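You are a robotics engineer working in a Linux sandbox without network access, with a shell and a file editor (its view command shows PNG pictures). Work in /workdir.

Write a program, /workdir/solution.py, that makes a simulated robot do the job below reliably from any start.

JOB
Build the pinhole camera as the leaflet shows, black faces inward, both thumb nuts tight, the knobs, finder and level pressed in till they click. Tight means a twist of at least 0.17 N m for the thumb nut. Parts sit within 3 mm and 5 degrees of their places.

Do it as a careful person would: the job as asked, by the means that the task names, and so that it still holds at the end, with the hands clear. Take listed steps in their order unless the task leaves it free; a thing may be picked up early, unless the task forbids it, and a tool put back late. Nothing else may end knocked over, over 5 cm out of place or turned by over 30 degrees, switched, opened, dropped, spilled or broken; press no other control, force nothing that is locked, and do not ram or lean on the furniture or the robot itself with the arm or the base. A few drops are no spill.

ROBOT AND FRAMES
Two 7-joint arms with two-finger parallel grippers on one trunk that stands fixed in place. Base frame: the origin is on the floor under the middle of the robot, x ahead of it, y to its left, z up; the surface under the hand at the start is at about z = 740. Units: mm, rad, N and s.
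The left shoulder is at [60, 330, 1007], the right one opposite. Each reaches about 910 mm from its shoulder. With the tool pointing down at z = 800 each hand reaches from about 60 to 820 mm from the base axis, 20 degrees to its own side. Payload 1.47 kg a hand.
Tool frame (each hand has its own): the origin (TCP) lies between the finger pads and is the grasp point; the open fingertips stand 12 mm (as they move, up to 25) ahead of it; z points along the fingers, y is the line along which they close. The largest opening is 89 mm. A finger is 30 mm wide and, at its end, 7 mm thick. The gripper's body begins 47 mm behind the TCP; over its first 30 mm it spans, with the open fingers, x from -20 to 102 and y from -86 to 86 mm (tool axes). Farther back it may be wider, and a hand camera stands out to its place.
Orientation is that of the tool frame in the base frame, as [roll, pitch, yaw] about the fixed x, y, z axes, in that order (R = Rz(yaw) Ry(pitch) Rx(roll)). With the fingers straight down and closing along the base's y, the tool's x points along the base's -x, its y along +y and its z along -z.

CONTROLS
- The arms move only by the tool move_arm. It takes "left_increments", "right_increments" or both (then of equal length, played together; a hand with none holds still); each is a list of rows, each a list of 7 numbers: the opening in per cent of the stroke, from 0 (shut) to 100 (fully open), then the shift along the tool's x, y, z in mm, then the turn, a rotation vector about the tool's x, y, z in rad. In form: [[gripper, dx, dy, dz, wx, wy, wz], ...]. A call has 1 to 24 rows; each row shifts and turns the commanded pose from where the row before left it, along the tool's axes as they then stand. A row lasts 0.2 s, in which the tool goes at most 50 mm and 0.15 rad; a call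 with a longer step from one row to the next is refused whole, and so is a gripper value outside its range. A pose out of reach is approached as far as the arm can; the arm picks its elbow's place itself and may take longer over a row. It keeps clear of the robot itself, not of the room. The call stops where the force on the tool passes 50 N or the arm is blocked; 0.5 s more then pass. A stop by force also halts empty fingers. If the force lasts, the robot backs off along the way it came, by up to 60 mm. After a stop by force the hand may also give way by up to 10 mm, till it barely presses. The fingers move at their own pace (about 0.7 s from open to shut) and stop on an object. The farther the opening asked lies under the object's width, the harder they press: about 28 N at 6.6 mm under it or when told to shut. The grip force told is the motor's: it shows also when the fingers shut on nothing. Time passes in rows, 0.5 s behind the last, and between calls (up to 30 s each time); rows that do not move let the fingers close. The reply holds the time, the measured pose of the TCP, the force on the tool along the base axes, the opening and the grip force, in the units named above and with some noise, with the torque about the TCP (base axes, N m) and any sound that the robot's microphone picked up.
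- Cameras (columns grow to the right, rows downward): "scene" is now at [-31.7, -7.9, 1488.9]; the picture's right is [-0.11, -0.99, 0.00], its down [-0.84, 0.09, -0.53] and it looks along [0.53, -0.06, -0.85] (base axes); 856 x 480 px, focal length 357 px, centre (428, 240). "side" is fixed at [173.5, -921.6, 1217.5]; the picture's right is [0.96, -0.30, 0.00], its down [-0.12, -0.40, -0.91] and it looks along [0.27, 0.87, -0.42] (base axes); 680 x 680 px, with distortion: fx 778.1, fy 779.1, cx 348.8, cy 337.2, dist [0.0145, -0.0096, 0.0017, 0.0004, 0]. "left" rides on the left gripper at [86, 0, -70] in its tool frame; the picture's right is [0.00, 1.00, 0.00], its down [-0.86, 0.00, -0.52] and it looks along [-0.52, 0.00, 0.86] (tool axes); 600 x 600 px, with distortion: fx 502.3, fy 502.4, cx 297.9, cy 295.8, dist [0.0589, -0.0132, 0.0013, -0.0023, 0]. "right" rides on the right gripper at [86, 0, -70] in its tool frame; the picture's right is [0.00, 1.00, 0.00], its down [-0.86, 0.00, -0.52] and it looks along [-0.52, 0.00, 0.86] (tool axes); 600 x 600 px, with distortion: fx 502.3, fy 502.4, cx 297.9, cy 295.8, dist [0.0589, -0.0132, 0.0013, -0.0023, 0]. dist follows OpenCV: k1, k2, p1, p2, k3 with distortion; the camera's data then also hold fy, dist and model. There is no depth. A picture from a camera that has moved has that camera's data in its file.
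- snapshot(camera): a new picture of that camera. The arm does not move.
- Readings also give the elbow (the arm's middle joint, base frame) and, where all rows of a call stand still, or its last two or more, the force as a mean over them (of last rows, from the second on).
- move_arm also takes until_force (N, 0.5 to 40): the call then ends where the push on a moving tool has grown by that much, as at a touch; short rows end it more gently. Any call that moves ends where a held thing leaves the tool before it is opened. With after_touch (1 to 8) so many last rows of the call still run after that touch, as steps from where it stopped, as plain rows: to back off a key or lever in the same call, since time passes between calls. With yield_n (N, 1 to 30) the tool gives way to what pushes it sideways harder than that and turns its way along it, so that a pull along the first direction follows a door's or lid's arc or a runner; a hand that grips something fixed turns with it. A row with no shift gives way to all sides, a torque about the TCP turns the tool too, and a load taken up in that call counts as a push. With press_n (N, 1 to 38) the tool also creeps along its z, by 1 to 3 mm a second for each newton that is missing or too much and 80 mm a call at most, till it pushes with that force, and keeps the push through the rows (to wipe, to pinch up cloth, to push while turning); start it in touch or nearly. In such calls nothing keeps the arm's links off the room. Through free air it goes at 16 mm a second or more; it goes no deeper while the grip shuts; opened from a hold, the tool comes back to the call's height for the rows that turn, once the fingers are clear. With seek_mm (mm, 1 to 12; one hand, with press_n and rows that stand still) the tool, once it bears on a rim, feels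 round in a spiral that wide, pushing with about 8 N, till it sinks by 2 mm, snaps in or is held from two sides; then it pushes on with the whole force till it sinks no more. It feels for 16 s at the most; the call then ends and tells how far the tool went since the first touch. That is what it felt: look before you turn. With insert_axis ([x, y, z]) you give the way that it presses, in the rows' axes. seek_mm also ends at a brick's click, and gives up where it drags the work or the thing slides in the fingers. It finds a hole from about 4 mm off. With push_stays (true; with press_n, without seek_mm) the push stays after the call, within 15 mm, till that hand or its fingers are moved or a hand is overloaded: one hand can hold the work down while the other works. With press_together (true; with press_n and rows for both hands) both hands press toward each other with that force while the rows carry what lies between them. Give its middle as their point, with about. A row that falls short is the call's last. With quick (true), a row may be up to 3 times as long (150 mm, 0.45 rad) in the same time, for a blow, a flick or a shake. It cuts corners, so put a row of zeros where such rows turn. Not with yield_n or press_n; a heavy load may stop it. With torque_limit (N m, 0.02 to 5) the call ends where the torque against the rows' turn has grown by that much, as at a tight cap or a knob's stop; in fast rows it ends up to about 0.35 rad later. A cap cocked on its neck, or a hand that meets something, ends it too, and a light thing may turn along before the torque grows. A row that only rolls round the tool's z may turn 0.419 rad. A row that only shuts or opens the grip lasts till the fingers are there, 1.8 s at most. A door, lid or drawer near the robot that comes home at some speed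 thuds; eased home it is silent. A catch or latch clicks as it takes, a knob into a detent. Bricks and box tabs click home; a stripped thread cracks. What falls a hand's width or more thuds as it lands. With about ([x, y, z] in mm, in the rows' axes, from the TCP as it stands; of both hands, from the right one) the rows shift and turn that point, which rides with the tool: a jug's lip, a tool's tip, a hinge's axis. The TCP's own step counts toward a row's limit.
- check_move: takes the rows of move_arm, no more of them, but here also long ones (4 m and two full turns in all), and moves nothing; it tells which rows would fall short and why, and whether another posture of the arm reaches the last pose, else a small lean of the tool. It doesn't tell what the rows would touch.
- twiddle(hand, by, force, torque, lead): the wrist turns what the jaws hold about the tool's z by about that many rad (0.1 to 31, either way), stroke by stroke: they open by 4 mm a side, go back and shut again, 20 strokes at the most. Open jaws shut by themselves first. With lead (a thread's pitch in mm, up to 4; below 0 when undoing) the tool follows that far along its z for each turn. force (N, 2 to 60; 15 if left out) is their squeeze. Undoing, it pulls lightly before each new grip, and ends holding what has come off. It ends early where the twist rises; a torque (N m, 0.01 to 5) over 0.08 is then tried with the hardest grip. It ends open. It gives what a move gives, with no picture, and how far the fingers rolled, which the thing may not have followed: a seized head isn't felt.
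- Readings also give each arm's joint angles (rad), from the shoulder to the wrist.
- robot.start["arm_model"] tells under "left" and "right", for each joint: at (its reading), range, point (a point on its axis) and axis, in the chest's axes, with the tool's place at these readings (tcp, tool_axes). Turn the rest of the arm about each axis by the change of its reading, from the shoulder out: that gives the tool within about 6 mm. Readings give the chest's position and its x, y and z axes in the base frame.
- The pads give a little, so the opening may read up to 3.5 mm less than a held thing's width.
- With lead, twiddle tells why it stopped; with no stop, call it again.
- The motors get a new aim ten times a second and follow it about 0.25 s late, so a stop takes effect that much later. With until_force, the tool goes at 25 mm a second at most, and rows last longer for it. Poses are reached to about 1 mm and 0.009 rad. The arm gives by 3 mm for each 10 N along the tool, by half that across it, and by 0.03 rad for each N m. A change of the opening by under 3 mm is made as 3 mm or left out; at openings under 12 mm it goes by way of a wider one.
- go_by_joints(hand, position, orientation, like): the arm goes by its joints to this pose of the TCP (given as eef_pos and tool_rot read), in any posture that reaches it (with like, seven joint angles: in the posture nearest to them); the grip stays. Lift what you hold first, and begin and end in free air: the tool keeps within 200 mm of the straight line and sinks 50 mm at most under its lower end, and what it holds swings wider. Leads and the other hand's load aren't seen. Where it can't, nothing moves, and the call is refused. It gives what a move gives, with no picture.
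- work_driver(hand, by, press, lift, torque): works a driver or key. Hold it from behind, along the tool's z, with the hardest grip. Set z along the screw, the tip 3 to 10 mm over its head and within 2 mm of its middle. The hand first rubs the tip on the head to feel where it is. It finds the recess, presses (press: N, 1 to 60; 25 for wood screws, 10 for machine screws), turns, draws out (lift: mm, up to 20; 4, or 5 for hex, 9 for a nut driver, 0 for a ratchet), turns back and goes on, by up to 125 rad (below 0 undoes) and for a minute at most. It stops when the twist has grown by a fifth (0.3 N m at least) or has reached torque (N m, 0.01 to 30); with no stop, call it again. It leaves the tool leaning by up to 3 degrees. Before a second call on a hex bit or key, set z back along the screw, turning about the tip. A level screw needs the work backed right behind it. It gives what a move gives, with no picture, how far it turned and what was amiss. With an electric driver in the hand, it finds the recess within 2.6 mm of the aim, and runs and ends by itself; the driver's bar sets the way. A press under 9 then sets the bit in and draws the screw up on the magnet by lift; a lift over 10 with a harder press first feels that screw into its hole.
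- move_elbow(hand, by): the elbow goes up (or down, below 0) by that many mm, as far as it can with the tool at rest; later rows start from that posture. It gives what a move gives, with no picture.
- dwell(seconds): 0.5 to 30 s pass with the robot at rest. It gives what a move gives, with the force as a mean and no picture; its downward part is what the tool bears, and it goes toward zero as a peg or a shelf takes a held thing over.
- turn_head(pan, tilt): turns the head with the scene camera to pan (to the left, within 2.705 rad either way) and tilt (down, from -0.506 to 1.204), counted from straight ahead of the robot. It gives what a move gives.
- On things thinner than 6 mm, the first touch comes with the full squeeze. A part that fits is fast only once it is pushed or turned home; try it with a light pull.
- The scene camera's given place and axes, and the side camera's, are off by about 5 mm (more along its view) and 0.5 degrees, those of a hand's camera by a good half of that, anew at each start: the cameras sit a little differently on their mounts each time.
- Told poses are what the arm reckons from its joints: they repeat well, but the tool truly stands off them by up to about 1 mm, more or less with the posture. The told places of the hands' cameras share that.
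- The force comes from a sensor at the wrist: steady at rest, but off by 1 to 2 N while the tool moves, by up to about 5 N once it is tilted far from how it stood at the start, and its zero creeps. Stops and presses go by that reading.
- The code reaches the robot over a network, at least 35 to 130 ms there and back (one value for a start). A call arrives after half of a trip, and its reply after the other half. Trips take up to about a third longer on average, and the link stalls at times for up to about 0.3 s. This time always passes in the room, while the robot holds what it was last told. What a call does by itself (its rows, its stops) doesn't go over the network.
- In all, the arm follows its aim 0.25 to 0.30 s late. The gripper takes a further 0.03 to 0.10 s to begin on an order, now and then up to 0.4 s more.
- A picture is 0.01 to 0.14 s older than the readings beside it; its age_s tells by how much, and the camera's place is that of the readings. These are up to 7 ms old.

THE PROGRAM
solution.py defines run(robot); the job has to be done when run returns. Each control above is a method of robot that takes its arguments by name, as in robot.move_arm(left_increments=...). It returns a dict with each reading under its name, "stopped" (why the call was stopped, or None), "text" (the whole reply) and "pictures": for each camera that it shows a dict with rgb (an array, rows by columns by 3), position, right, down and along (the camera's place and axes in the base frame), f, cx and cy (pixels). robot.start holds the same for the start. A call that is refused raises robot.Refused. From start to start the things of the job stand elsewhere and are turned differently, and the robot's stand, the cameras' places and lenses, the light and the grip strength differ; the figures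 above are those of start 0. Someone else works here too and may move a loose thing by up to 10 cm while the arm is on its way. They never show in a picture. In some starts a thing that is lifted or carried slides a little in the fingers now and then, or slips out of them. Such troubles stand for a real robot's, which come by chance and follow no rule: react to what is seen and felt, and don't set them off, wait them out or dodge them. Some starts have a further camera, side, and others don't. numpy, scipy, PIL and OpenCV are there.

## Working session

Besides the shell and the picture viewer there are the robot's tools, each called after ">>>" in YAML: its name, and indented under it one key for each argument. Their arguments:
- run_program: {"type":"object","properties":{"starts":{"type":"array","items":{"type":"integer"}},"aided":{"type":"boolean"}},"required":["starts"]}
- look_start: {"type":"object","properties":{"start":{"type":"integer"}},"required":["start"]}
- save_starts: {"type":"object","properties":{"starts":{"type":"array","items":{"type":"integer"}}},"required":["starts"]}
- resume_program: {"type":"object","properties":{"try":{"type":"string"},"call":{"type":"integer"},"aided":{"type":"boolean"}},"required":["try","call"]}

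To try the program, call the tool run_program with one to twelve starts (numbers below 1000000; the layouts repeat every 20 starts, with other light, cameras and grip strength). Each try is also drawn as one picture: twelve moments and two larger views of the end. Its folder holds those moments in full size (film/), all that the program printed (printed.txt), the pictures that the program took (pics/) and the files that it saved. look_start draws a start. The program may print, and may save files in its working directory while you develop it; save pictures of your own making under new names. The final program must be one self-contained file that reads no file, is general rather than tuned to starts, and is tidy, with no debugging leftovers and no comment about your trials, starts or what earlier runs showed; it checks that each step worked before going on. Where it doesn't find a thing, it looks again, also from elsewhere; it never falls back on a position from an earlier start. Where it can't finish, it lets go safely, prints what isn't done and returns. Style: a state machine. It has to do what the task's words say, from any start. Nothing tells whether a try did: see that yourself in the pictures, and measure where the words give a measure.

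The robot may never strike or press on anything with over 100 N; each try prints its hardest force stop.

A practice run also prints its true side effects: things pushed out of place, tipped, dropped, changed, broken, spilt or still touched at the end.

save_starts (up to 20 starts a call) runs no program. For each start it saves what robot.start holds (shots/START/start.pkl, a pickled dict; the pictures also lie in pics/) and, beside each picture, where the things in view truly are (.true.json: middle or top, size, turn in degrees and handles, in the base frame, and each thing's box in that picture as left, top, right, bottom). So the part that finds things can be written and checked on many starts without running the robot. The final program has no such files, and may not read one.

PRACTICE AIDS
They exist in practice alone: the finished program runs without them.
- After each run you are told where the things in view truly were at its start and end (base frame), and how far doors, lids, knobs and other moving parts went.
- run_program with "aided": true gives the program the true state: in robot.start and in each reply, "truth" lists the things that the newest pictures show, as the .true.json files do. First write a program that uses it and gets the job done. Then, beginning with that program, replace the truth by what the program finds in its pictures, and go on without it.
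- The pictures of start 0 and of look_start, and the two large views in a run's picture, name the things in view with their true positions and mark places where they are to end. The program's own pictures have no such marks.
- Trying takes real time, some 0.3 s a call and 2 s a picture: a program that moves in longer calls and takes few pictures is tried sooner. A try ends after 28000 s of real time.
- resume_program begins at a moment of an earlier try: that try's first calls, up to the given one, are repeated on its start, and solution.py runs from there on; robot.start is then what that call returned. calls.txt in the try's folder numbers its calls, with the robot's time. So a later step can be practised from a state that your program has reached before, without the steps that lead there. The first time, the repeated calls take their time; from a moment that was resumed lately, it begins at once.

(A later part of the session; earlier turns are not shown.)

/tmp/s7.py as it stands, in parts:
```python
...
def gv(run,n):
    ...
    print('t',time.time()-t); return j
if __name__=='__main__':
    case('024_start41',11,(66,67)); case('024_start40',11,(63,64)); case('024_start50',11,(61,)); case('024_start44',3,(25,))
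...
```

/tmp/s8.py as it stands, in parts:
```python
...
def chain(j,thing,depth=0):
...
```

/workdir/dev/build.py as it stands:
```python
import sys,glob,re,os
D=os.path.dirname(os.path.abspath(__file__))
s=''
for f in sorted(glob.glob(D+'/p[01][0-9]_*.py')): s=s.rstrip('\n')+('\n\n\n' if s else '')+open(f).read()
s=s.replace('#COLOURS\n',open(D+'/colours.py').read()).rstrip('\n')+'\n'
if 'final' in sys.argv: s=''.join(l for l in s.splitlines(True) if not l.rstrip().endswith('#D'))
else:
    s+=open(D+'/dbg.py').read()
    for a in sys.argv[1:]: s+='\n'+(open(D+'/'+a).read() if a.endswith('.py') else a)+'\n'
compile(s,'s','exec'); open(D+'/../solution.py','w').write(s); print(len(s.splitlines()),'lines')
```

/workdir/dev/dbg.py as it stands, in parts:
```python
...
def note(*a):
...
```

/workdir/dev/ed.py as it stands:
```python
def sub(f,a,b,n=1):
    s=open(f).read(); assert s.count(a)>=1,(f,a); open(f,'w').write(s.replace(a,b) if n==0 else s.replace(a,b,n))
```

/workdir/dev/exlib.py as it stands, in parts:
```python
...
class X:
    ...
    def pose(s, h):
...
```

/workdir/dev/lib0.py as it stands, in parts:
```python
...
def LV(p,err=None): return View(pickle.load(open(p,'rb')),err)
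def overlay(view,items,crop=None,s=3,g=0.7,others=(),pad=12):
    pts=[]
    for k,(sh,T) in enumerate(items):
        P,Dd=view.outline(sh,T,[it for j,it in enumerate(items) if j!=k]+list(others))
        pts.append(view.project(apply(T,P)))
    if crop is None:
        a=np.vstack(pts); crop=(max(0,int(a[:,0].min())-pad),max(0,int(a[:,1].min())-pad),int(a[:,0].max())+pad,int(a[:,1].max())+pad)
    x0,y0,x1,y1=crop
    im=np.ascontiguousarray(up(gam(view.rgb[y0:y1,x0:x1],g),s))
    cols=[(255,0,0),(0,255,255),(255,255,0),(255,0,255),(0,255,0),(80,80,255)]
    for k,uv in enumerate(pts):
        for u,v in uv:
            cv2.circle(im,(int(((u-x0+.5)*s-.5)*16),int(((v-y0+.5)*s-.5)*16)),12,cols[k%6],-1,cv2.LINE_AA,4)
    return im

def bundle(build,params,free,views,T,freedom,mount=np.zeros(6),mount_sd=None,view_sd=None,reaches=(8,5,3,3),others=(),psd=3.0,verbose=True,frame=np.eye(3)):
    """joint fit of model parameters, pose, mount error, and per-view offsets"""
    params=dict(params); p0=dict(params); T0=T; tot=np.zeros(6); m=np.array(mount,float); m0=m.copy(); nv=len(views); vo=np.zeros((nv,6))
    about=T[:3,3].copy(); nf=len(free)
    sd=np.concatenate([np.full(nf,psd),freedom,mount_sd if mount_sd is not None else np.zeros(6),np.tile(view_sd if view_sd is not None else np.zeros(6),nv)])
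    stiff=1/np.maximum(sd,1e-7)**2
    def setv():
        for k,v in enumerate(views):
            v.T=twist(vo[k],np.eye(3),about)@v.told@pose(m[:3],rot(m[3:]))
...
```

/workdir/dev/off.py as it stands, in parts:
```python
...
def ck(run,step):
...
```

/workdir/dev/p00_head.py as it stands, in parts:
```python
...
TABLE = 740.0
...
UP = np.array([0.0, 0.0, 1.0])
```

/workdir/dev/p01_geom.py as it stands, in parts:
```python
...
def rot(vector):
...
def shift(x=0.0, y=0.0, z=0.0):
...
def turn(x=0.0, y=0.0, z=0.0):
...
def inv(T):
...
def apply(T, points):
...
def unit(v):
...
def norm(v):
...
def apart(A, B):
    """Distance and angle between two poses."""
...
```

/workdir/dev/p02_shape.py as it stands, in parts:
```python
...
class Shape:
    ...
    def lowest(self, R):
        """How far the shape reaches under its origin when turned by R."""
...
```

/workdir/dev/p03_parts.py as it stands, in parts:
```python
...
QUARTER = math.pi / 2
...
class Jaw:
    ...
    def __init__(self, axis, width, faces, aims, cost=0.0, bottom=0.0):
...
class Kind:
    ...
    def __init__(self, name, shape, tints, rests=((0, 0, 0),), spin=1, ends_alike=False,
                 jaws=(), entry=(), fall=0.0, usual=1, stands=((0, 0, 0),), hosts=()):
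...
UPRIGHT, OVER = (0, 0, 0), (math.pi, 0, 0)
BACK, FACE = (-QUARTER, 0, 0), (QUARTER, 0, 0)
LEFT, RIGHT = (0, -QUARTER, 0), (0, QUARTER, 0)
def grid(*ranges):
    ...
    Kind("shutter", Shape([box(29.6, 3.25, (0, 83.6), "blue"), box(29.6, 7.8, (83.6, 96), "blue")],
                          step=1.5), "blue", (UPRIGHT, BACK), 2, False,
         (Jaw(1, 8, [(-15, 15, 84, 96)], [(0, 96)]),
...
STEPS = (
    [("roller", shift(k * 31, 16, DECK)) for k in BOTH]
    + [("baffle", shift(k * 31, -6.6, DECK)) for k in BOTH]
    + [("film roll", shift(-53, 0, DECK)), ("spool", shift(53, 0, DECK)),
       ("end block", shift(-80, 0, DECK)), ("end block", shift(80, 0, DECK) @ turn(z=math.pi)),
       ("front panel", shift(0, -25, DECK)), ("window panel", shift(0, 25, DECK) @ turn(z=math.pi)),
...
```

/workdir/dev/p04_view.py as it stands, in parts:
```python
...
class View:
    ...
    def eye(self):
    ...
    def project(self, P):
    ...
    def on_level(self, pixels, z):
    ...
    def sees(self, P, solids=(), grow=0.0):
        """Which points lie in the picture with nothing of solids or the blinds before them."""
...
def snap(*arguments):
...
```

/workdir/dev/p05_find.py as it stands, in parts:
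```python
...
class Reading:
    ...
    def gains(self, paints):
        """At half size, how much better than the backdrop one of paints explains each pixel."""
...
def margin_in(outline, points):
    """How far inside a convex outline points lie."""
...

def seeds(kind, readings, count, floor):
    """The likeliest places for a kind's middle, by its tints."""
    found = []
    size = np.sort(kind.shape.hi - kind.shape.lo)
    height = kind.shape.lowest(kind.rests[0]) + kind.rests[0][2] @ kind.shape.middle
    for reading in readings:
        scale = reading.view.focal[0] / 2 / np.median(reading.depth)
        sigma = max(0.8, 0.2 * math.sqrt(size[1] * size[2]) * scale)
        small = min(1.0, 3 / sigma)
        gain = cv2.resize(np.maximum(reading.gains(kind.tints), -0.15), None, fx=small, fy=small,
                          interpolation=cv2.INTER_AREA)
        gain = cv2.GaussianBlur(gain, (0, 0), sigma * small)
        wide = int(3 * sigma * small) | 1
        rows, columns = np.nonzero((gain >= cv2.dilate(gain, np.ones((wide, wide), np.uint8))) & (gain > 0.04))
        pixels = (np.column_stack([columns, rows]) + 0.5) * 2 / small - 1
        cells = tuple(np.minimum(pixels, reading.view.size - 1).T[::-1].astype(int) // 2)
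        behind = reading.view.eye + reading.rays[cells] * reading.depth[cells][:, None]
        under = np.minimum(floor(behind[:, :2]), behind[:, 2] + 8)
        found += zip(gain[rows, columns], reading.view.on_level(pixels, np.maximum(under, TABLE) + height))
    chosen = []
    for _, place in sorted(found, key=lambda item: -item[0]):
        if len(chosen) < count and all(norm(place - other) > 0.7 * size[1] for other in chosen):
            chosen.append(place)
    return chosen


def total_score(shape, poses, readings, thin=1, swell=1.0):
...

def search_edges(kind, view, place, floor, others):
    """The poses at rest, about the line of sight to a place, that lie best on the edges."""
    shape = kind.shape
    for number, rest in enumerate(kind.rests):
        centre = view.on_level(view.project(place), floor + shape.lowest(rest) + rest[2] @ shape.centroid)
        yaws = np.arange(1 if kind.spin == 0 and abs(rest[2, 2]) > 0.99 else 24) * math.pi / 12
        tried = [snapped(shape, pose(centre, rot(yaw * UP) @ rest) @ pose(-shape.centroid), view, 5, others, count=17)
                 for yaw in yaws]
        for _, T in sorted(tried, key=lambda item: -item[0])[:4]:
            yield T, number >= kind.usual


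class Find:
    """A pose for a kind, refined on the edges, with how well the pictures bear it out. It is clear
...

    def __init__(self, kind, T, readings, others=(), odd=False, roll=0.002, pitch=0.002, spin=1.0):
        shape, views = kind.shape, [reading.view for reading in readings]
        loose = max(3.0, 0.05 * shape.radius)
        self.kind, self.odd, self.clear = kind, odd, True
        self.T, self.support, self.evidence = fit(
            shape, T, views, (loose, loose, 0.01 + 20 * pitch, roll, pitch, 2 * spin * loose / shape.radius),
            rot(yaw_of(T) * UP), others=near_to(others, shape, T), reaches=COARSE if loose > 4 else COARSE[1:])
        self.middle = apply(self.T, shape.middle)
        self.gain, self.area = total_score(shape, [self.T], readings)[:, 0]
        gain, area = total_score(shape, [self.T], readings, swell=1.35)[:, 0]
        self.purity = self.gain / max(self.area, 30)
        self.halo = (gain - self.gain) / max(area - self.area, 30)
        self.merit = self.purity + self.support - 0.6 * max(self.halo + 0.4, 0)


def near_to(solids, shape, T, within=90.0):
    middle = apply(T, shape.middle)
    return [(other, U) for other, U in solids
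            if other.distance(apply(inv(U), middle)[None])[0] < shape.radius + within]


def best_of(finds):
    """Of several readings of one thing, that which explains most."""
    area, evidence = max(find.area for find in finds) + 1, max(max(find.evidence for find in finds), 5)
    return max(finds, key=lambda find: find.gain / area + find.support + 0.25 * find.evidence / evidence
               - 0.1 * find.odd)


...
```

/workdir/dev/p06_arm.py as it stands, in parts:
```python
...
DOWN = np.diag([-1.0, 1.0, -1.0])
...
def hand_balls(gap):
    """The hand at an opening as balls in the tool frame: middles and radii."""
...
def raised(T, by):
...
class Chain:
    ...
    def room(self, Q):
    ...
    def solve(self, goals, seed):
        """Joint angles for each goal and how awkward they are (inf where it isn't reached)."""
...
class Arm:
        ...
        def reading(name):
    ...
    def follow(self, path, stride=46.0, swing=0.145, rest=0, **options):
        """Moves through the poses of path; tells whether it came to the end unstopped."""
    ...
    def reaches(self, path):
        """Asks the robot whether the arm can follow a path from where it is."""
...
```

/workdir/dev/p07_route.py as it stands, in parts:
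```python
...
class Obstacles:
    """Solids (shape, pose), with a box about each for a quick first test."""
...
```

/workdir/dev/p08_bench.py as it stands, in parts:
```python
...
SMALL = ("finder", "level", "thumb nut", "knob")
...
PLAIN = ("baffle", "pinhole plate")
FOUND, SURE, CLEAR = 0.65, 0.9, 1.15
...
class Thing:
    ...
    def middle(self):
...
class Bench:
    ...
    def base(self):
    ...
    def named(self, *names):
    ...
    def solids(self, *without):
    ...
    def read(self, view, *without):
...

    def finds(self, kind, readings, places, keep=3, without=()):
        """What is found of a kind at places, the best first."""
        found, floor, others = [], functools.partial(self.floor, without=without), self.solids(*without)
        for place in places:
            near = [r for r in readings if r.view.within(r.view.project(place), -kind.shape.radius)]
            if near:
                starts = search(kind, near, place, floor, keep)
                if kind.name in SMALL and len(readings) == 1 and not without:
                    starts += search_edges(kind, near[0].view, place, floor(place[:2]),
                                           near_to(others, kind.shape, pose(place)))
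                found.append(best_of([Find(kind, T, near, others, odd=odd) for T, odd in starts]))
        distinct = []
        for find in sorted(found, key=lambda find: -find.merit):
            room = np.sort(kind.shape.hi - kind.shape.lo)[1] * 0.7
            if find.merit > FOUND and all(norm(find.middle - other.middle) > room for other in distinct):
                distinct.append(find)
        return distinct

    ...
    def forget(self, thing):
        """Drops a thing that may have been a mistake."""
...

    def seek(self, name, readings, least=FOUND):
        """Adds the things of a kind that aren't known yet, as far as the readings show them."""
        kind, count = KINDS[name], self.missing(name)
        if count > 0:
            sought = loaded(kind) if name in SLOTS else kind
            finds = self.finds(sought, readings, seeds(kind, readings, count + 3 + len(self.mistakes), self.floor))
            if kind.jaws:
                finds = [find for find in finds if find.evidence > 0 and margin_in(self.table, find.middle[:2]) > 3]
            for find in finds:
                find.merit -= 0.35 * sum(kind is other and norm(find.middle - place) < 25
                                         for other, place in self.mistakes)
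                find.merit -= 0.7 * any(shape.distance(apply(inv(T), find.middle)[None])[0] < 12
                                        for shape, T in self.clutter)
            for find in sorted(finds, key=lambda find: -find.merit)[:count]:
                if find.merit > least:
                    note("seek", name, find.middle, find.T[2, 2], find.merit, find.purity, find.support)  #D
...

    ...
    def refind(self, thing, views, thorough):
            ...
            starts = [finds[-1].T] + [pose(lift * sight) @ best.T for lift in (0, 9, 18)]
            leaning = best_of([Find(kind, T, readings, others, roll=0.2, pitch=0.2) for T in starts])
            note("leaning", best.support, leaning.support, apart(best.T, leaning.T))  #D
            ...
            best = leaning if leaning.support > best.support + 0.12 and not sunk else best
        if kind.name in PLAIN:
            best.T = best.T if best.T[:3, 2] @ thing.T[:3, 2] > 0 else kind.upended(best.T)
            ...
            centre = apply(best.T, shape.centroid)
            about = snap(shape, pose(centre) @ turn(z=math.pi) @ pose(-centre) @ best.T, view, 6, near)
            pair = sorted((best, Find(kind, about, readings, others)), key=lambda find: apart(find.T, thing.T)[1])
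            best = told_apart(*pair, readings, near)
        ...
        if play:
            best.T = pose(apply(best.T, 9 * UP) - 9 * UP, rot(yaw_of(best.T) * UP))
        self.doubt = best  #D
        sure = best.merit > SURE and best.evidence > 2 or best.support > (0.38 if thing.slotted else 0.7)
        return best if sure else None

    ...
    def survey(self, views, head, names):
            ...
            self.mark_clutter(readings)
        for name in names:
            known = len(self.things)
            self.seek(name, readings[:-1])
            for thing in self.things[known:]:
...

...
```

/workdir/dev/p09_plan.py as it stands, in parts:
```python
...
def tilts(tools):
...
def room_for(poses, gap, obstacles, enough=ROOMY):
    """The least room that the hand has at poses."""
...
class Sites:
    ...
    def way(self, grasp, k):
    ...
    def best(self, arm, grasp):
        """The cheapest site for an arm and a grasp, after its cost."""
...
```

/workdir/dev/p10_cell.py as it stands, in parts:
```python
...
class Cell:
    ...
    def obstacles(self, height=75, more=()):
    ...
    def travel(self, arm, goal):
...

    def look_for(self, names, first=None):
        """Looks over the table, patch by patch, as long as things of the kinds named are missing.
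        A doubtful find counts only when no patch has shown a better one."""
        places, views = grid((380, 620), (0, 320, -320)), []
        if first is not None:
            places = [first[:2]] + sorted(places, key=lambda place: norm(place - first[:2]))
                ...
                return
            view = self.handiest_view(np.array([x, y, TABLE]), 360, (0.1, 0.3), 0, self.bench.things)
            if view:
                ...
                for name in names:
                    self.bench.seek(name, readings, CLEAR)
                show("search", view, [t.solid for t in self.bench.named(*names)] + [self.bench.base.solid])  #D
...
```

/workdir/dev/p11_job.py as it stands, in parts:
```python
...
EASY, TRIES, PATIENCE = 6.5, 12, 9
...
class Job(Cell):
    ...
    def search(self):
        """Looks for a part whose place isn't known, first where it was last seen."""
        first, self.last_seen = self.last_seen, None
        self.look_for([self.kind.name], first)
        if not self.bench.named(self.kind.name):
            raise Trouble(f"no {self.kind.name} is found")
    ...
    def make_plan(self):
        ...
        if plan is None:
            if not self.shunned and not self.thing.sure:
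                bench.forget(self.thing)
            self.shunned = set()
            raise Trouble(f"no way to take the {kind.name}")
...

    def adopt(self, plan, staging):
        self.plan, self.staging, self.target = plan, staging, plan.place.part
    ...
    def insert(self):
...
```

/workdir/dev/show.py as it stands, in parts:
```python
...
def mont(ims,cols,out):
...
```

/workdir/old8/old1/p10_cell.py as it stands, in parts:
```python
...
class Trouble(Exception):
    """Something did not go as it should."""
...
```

View /workdir/v/a.png

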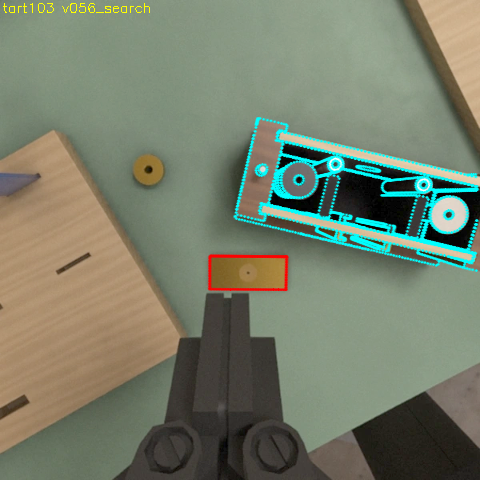

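```bash
cd /workdir/dev; export OMP_NUM_THREADS=1; python - <<'E'
from ed import sub
sub('p05_find.py','''def search_edges(''','''def search_freely(shape, readings, place, keep):
    """The poses about a place, however they lean, that explain the colours best."""
    random, view = np.random.default_rng(0), readings[0].view
    size = np.array([0.2 * shape.radius] * 3 + [0.4] * 3)
    turns = Rotation.random(240, random).as_matrix()
    heights = TABLE + np.array([shape.lowest(R) + R[2] @ shape.middle for R in turns]) + random.uniform(0, 25, 240)
    middles = view.on_level(view.project(place), heights)
    for sweep in range(22):
        steps = random.normal(size=(len(turns), 5 + sweep, 6)) * size * 0.88 ** sweep
        steps *= random.random(steps.shape) < 0.5
        steps[:, 0] = 0
        T = np.tile(np.eye(4), steps.shape[:2] + (1, 1))
        swings = Rotation.from_rotvec(steps[..., 3:].reshape(-1, 3)).as_matrix().reshape(T[..., :3, :3].shape)
        T[..., :3, :3], T[..., :3, 3] = turns[:, None] @ swings, middles[:, None] + steps[..., :3]
        poses = (T @ pose(-shape.middle)).reshape(-1, 4, 4)
        low = (poses[:, 2, :3] @ shape.points[::7].T).min(1) + poses[:, 2, 3] - TABLE
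        gain = total_score(shape, poses, readings, 5 if sweep < 6 else 3 if sweep < 15 else 1)[0]
        gain = (gain - 0.1 * np.abs(gain) * np.maximum(np.abs(low - 13) - 14, 0)).reshape(len(T), -1)
        order = np.argsort(-gain.max(1))[:max(keep, int(0.8 * len(T)))]
        T = T[order, gain.argmax(1)[order]]
        turns, middles = T[:, :3, :3], T[:, :3, 3]
    return T @ pose(-shape.middle)


def search_edges(''')
E
python build.py; cat > /tmp/f1.py <<'E'
import sys; sys.path.insert(0,'/tmp')
from s7 import *
from show import *
exec(open('/workdir/dev/lib0.py').read().split("def overlay")[1].split("def bundle")[0].join(["def overlay",""]))
ims=[]
def tile(v,shape,T,text):
    c=apply(T,shape.middle); u=v.project(c).astype(int); r=int(min(300,max(45,1.3*shape.radius*502/norm(c-v.eye)))); x0,y0=np.clip(u-r,0,600-2*r)
    im=overlay(v,[(shape,T)],(x0,y0,x0+2*r,y0+2*r),300/(2*r)); cv2.putText(im,text,(2,14),0,.5,(255,255,0)); ims.append(im)
def setup(run,step):
    j=ck(run,step); b=j.bench; seat=(b.base.T@STEPS[step][1])[:3,3]
    b.things.remove(min(b.named(j.kind.name),key=lambda t:norm(t.middle-seat))); return j,b,j.kind
CASES=[('038_start101',3,(15,16),(458,192,754)),('038_start101',3,(14,),(458,192,754)),('038_start100',9,(121,122),(542,100,797)),('038_start100',9,(65,),(542,100,790)),('038_start102',18,(126,),(596,185,750))]
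if __name__=='__main__':
  for run,step,ns,place in CASES:
    j,b,kind=setup(run,step); vs=[gv(run,n)[0] for n in ns]; rs=[b.read(v) for v in vs]
    t=time.time(); P=search_freely(kind.shape,rs,np.array(place,float),8); t1=time.time()-t
    fs=[Find(kind,T,rs,b.solids(),True,roll=0.2,pitch=0.2) for T in P]; f=best_of(fs)
    print(run,ns,'t %.1f %.1f'%(t1,time.time()-t),f.middle,f.T[2,:3],'merit %.2f pur %.2f sup %.2f'%(f.merit,f.purity,f.support),np.round([x.merit for x in fs],2))
    for v in vs: tile(v,kind.shape,f.T,run[-3:])
  mont(ims,4,'/workdir/v/a.png')
E
python /tmp/f1.py -q
```

```text
2942 lines
038_start101 (15, 16) t 0.6 0.8 [462.19 194.5  770.24] [ 0.1   0.85 -0.52] merit 1.64 pur 0.95 sup 0.69 [1.64 1.64 1.64 1.64 1.64 1.18 1.06 0.93]
038_start101 (14,) t 0.3 0.3 [463.28 194.77 778.22] [-0.09 -0.81 -0.58] merit 1.59 pur 0.89 sup 0.70 [1.42 1.59 1.42 1.3  1.4  1.35 1.35 1.28]
038_start100 (121, 122) t 0.4 0.6 [535.48 100.74 796.24] [-0.   -0.29  0.96] merit 1.68 pur 0.96 sup 0.72 [1.61 1.68 1.68 1.61 1.68 1.28 0.99 0.89]
038_start100 (65,) t 0.2 0.3 [538.5   97.8  808.82] [-0.18 -0.11  0.98] merit 1.15 pur 0.69 sup 0.46 [1.21 1.2  1.09 1.17 1.09 1.15 1.23 0.85]
038_start102 (126,) t 0.2 0.3 [595.92 185.56 756.3 ] [-1.   -0.   -0.08] merit 1.41 pur 0.67 sup 0.75 [1.28 0.95 1.03 1.41 1.18 1.11 0.88 1.23]
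```

View /workdir/v/a.png

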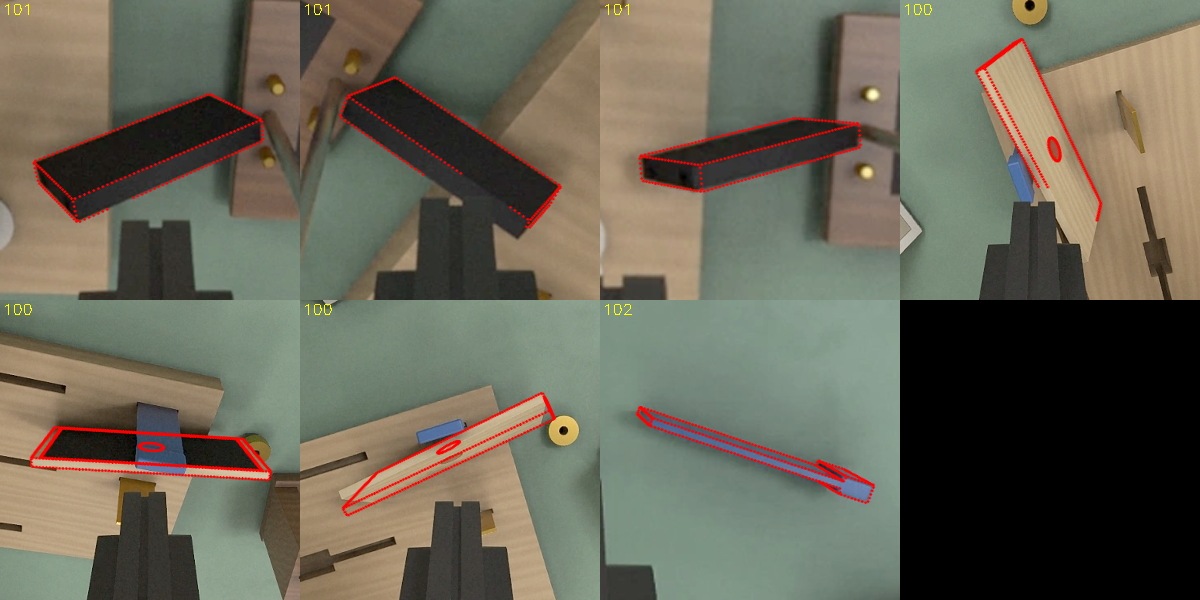

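```bash
cd /workdir/dev; export OMP_NUM_THREADS=1; cat p07_route.py; sed -n '/^class Shape/,/^def joined/p' p02_shape.py | grep -n "def \|self\.[a-z_]* *[,=]" | cut -c1-150
```

```text
# ---------------------------------------------------------------- free space

class Obstacles:
    """Solids (shape, pose), with a box about each for a quick first test."""

    def __init__(self, solids):
        self.solids = list(solids)
        self.middles = np.array([apply(T, shape.middle) for shape, T in self.solids]).reshape(-1, 3)
        self.halves = np.array([np.abs(T[:3, :3]) @ (shape.hi - shape.middle)
                                for shape, T in self.solids]).reshape(-1, 3)

    def room(self, points, radii, enough=20.0):
        """The least room between balls and the solids, counted up to enough."""
        lo, hi = (points - radii[:, None]).min(0) - enough, (points + radii[:, None]).max(0) + enough
        least = enough
        for k in np.flatnonzero(((self.middles + self.halves > lo) & (self.middles - self.halves < hi)).all(1)):
            shape, T = self.solids[k]
            local = (points - T[:3, 3]) @ T[:3, :3]
            x, y, z = (np.abs(local - shape.middle) - (shape.hi - shape.middle)).T
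            near = np.maximum(np.maximum(x, y), z) - radii < least
            if near.any():
                least = min(least, float((shape.distance(local[near]) - radii[near]).min()))
        return least


def swept(poses, points, radii):
    """Balls of the tool frame at each of the poses."""
    return np.vstack([apply(T, points) for T in poses]), np.tile(radii, len(poses))


def is_free(poses, balls, obstacles, margin=14.0):
    points, radii = swept(poses, *balls)
    return (points[:, 2] - radii).min() >= TABLE + margin and obstacles.room(points, radii, margin) >= margin


def cleared(T, balls, obstacles):
    """A pose raised till the hand is well clear of everything."""
    for lift in range(0, 250, 10):
        if is_free([raised(T, lift)], balls, obstacles, 15.0):
            return raised(T, lift)
    return raised(T, 150)


def swing(chain, start, q0, goal):
    """Poses from start to goal that turn the tool as the joints can, and the joints' last angles."""
    Q, strain = chain.solve([goal], q0)
    if not np.isfinite(strain[0]):
        Q = chain.solve([goal], chain.at)[0]
    count = int(max(apart(start, goal)[0] / 70, np.abs(Q[0] - q0).max() / 0.35)) + 1
    shares = np.arange(1, count)[:, None] / count
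    turns = chain.forward(q0 + shares * (Q[0] - q0))[0][:, :3, :3]
    places = start[:3, 3] + shares * (goal - start)[:3, 3]
    return [start] + [pose(p, R) for p, R in zip(places, turns)] + [goal], Q[0]


def routes(arm, goal, obstacles):
    """Paths up, across and down to goal that keep clear of obstacles, the lowest first."""
    balls = arm.balls()
    start, end = (cleared(T, balls, obstacles) for T in (arm.aim, goal))
    straight = swing(arm.chain, start, arm.q, end)[0]
    arch = np.sin(np.linspace(0, math.pi, len(straight)))
    for pull, lift in sorted(itertools.product((0, 120), range(0, 300, 20)), key=sum):
        level = min(start[2, 3], end[2, 3]) + lift
        path = [shift(-pull * share, 0, max(level - T[2, 3], 0)) @ T for share, T in zip(arch, straight)]
        if is_free(path[:1] + [T for A, B in zip(path, path[1:]) for T in between(A, B, 3)], balls, obstacles):
            yield path + [goal]


8:    def __init__(self, solids, discs=(), lines=(), step=2.5):
9:        self.solids, self.discs, self.lines, self.step = list(solids), list(discs), list(lines), step
10:        self.boxes = np.array([s[1] for s in solids if s[0] == "box"]).reshape(-1, 2, 3)
11:        self.cyls = np.array([s[1] for s in solids if s[0] == "cyl"]).reshape(-1, 5)
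12:        self.paints = np.array([PAINT[s[2]] for kind in ("box", "cyl")
14:        self.bounds = np.array(list(self.boxes) + [
16:        self.lo, self.hi = self.bounds[:, 0].min(0), self.bounds[:, 1].max(0)
17:        self.middle, self.radius = (self.lo + self.hi) / 2, norm(self.hi - self.lo) / 2
18:        edges, self.bevels = [], []
25:        self.points = np.vstack([e[0] for e in edges])
26:        self.tangents = np.vstack([e[1] for e in edges])
28:    def _solid_edges(self):
43:    def _real(self, P, D, n1, n2, paint):
51:    def skin(self):
63:    def centroid(self):
66:    def _faces(self, step):
67:        def cells(lo, hi):
79:        for k, (x, y, r, z0, z1) in enumerate(self.cyls, len(self.boxes)):
89:    def placed(self, T):
102:    def lowest(self, R):
110:    def paint_at(self, P):
119:    def edges(self, eye):
138:    def cast(self, eye, rays, grow=0.0):
166:    def distance(self, P):
178:def gone(shape, A, B):
183:def joined(solids):
```

```bash
cd /workdir/dev; export OMP_NUM_THREADS=1; python - <<'E'
from ed import sub
open('p09_plan.py','a').write('''

def strokes_from(thing, bench, obstacles):
    """The strokes along which a part can slide, those that end most in the open first."""
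    points, centre = apply(thing.T, thing.kind.shape.points), apply(thing.T, thing.kind.shape.centroid)
    upper = points[points[:, 2] > points[:, 2].min() + 1.5][::3]
    tight, found = obstacles.room(upper, np.zeros(len(upper)), 1.5) - 0.7, []
    for bearing, far in grid(np.arange(24) * math.pi / 12, (35, 60, 100)):
        stroke = far * rot(bearing * UP)[:, 0]
        passed, end = np.vstack([upper + share * stroke for share in np.linspace(0.1, 1, 10)]), centre + stroke
        if (obstacles.room(passed, np.zeros(len(passed)), 2.0) > tight and margin_in(bench.table, end[:2]) > 50
                and bench.floor(end[:2]) == bench.floor(centre[:2])):
            found.append((0.12 * far - obstacles.room(end[None] + 70 * UP, np.zeros(1), 70.0), stroke))
    return [stroke for _, stroke in sorted(found, key=lambda item: item[0])]


def shoves(thing, bench, arms):
    """Ways to push a part into the open with shut fingers: the arm, the tool's pose behind the part, the stroke."""
    obstacles, (tips, radii) = Obstacles(bench.solids(thing)), hand_balls(0)
    points, centre = apply(thing.T, thing.kind.shape.points), apply(thing.T, thing.kind.shape.centroid)
    for stroke in strokes_from(thing, bench, obstacles):
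        frame, tools = pose(centre * (1, 1, 0), rot(math.atan2(stroke[1], stroke[0]) * UP)), []
        ahead, aside, high = apply(inv(frame), points).T
        back = ahead[np.abs(aside) < 14].min() - 4
        floor = bench.floor(apply(frame, (back - 7, 0, 0))[:2])
        for lean, toward, spin in grid((0, 0.3, 0.55), np.arange(4) * QUARTER, np.arange(4) * QUARTER):
            T = turn(z=toward) @ turn(y=lean) @ turn(z=spin) @ pose(rotation=DOWN)
            ends = apply(T, tips[radii == 0])
            low = ends[ends[:, 2] < ends[:, 2].min() + max(high.max() - floor, 1)]
            tool = frame @ shift(back - low[:, 0].max(), -low[:, 1].mean(), floor - low[:, 2].min()) @ T
            path = [raised(tool, 25)] + [pose(share * stroke + 2.5 * UP) @ tool for share in np.linspace(0, 1, 7)]
            if (lean or not toward) and room_for(path, 0, obstacles) > 1.5:
                tools.append(tool)
        for arm in arms if tools and floor < high.max() - 1 else ():
            costs = arm.chain.solve(tools, arm.q)[1] + 4 * tilts(np.array(tools))
            if costs.min() < 5:
                yield arm, tools[costs.argmin()], stroke
''')
sub('p11_job.py','''            if not self.shunned and not self.thing.sure:
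                bench.forget(self.thing)
''','''            if not self.shunned and not self.thing.slotted and self.troubles < PATIENCE:
                return self.shove
''')
sub('p11_job.py','''    def adopt(self, plan, staging):''','''    def shove(self):
        """Pushes a part that can't be taken where it lies into the open, with the fingertips."""
        thing = self.thing
        self.troubles += 1
        arms = sorted(self.arms, key=lambda arm: -arm.side * thing.middle[1])
        for arm, tool, stroke in itertools.islice(shoves(thing, self.bench, arms), 6 * thing.sure):
            arm.grip = 0.0
            if self.travel(arm, raised(tool, 25)) and arm.reaches([tool, pose(stroke) @ tool]):
                arm.follow([raised(tool, lift) for lift in (19, 14, 9, 5, 3, 1, -1, -3)], until_force=3)
                start = raised(arm.aim, 1)
                if start[2, 3] - tool[2, 3] < 4:
                    arm.follow([start, pose(stroke) @ start], stride=6, until_force=9)
                moved = (arm.T - start)[:3, 3] * (1, 1, 0)
                note("shoved", arm.hand, start[2, 3] - tool[2, 3], tilts(tool) * 57.3, stroke, moved)  #D
                back = pose(-5 * unit(stroke)) @ arm.aim
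                arm.follow([back, raised(back, 40)], stride=10)
                thing.T = pose(0.92 * moved) @ thing.T
                return self.inspect
        if not thing.sure:
            self.bench.forget(thing)
        raise Trouble(f"no way to take the {self.kind.name}")

    def adopt(self, plan, staging):''')
# free poses
sub('p05_find.py','''    def __init__(self, kind, T, readings, others=(), odd=False, roll=0.002, pitch=0.002, spin=1.0):''','''    def __init__(self, kind, T, readings, others=(), odd=False, roll=0.002, pitch=0.002, spin=1.0):''')
sub('p05_find.py','''        self.merit = self.purity + self.support - 0.6 * max(self.halo + 0.4, 0)
''','''        self.merit = self.purity + self.support - 0.6 * max(self.halo + 0.4, 0)
        self.leans = pitch > 0.1

    def in_view(self, readings):
        """The share of the thing that lies in at least one of the pictures."""
        points = apply(self.T, self.kind.shape.points[::5])
        return np.any([reading.view.sees(points) for reading in readings], 0).mean()


def leaning_find(kind, starts, readings, others):
    """The best find from some starts if a thing may lean any way, or None if that lies in the table."""
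    finds = [Find(kind, T, readings, others, True, roll=0.2, pitch=0.2) for T in starts]
    finds = [find for find in finds if find.T[2, 3] - kind.shape.lowest(find.T[:3, :3]) > TABLE - 2.5]
    return best_of(finds) if finds else None
''')
sub('p05_find.py','''def seeds(kind, readings, count, floor):
    """The likeliest places for a kind's middle, by its tints."""''','''def seeds(kind, readings, count, floor, tints=None):
    """The likeliest places for a kind's middle, by its tints or by those given."""''')
sub('p05_find.py','reading.gains(kind.tints)','reading.gains(tints or kind.tints)')
sub('p08_bench.py','''    def finds(self, kind, readings, places, keep=3, without=()):
        """What is found of a kind at places, the best first."""''','''    def finds(self, kind, readings, places, keep=3, without=(), fallen=False):
        """What is found of a kind at places, the best first. A thing that has fallen may lean any way."""''')
sub('p08_bench.py','''                found.append(best_of([Find(kind, T, near, others, odd=odd) for T, odd in starts]))
''','''                found.append(best_of([Find(kind, T, near, others, odd=odd) for T, odd in starts]))
                if fallen and found[-1].merit < 1.4 and kind.name not in SMALL:
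                    find = leaning_find(kind, search_freely(kind.shape, near, place, 6), near, others)
                    if find:
                        find.merit -= 0.2
                        found.append(find)
''')
sub('p08_bench.py','''    def seek(self, name, readings, least=FOUND):''','''    def seek(self, name, readings, least=FOUND, fallen=False):''')
sub('p08_bench.py','''            finds = self.finds(sought, readings, seeds(kind, readings, count + 3 + len(self.mistakes), self.floor))
''','''            places = seeds(kind, readings, count + 3 + len(self.mistakes), self.floor)
            if fallen:
                places += [place for place in seeds(kind, readings, 3, self.floor, list(set(kind.shape.paints)))
                           if all(norm(place - other) > 8 for other in places)]
            finds = self.finds(sought, readings, places, fallen=fallen)
''')
sub('p08_bench.py','''            for find in finds:
                find.merit -= 0.35''','''            for find in finds:
                find.merit -= 1.5 * max(0.6 - find.in_view(readings), 0)
                find.merit -= 0.35''')
s=open('p08_bench.py').read()
a=s.index('            leaning = best_of([Find(kind, T, readings, others, roll=0.2'); b=s.index('        if kind.name in PLAIN:')
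s=s[:a]+'''            if kind.name not in SMALL:
                starts += list(search_freely(shape, readings, middle, 8))
            leaning = leaning_find(kind, starts, readings, others) or best
            note("leaning", best.support, leaning.support, apart(best.T, leaning.T))  #D
            best = leaning if leaning.support > best.support + 0.12 and leaning.merit > best.merit else best
        leans = best.leans
'''+s[b:]
open('p08_bench.py','w').write(s)
sub('p08_bench.py','''            about = snap(shape, pose(centre) @ turn(z=math.pi) @ pose(-centre) @ best.T, view, 6, near)
''','''            axis = best.T[:3, np.abs(best.T[2, :3]).argmax()] if kind.spin == 1 else UP
            about = snap(shape, pose(centre, rot(math.pi * axis)) @ pose(-centre) @ best.T, view, 6, near)
''')
sub('p08_bench.py','''        self.doubt = best  #D
''','''        best.clear &= len(views) > 1 or not leans
        self.doubt = best  #D
''')
sub('p03_parts.py','''step=1.5), "blue", (UPRIGHT, BACK), 2, False,''','''step=1.5), "blue", (UPRIGHT, BACK, RIGHT), 2, False,''')
sub('p10_cell.py','''        places, views = grid((380, 620), (0, 320, -320)), []
''','''        places, views, fallen = grid((380, 620), (0, 320, -320)), [], self.surveyed
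        heading, leans = ((0, (0.1, 0.3)), (1.6, (0.45, 0.2)), (-1.6, (0.45, 0.2)))[attempt % 3]
        if attempt % 2:
            places = grid((300, 520), (160, -160, 450, -450)) + grid((760,), (300, -300))
''')
sub('p10_cell.py','def look_for(self, names, first=None):','def look_for(self, names, first=None, attempt=0):')
sub('p10_cell.py','''        A doubtful find counts only when no patch has shown a better one."""''','''        A doubtful find counts only when no patch has shown a better one. Each attempt has other views."""''')
sub('p10_cell.py','360, (0.1, 0.3), 0, self.bench.things)','360, leans, heading, self.bench.things)')
sub('p10_cell.py','self.bench.seek(name, readings, CLEAR)','self.bench.seek(name, readings, CLEAR, fallen)')
sub('p10_cell.py','''        for name in names:
            self.bench.seek(name, readings)
''','''        for name in names:
            self.bench.seek(name, readings, FOUND, fallen)
''')
sub('p11_job.py','''        first, self.last_seen = self.last_seen, None
        self.look_for([self.kind.name], first)
''','''        first, self.last_seen = self.last_seen, None
        self.look_for([self.kind.name], first, 0 if first is not None else self.troubles + 1)
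''')
E
python build.py; cat > /tmp/f2.py <<'E'
import sys; sys.path.insert(0,'/tmp')
from f1 import *
from s8 import chain
for run,step,ns in (('038_start76',16,(99,100,101)),('038_start105',16,(152,153,154)),('038_start100',9,(65,66)),('038_start101',3,(14,17)),('038_start102',18,(126,127)),('038_start106',3,(14,15)),('036_start65',18,())):
    for n in ns:
        j,b,kind=setup(run,step); v=gv(run,n)[0]; t=time.time(); k=len(b.things)
        b.seek(kind.name,[b.read(v)],0.65,True); print(run,n,'t %.1f'%(time.time()-t),flush=True)
        if len(b.things)>k: tile(v,kind.shape,b.things[-1].T,run[-3:]+' %d'%n)
mont(ims,5,'/workdir/v/a.png')
E
python /tmp/f2.py
```

```text
3032 lines
seek level [803.0 -320.7 749.4] -0.00 1.31 0.92 0.75
038_start76 99 t 0.7
seek level [569.9 -215.5 749.0] -1.00 1.46 0.93 0.73
038_start76 100 t 0.8
038_start76 101 t 0.7
seek level [387.7 181.0 749.4] -0.00 1.19 0.78 0.69
038_start105 152 t 0.8
seek level [388.8 29.8 748.5] 0.79 0.67 0.08 0.59
038_start105 153 t 0.6
seek level [381.4 184.4 749.4] 0.00 1.12 0.84 0.57
038_start105 154 t 0.8
seek window panel [534.0 98.2 783.1] 0.95 1.40 0.91 0.69
038_start100 65 t 0.4
038_start100 66 t 0.1
seek baffle [462.2 193.8 768.2] -0.52 1.45 0.90 0.75
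038_start101 14 t 0.9
seek baffle [462.3 194.0 769.3] -0.52 1.40 0.86 0.74
038_start101 17 t 0.9
seek shutter [595.6 185.2 754.8] -0.00 1.47 0.69 0.77
038_start102 126 t 0.1
seek shutter [595.1 185.0 754.8] -0.00 1.33 0.71 0.68
038_start102 127 t 0.6
seek baffle [226.9 -104.4 772.1] 0.33 1.44 0.95 0.68
038_start106 14 t 1.1
seek baffle [283.3 304.5 776.4] 0.00 1.26 0.75 0.51
038_start106 15 t 0.6
```

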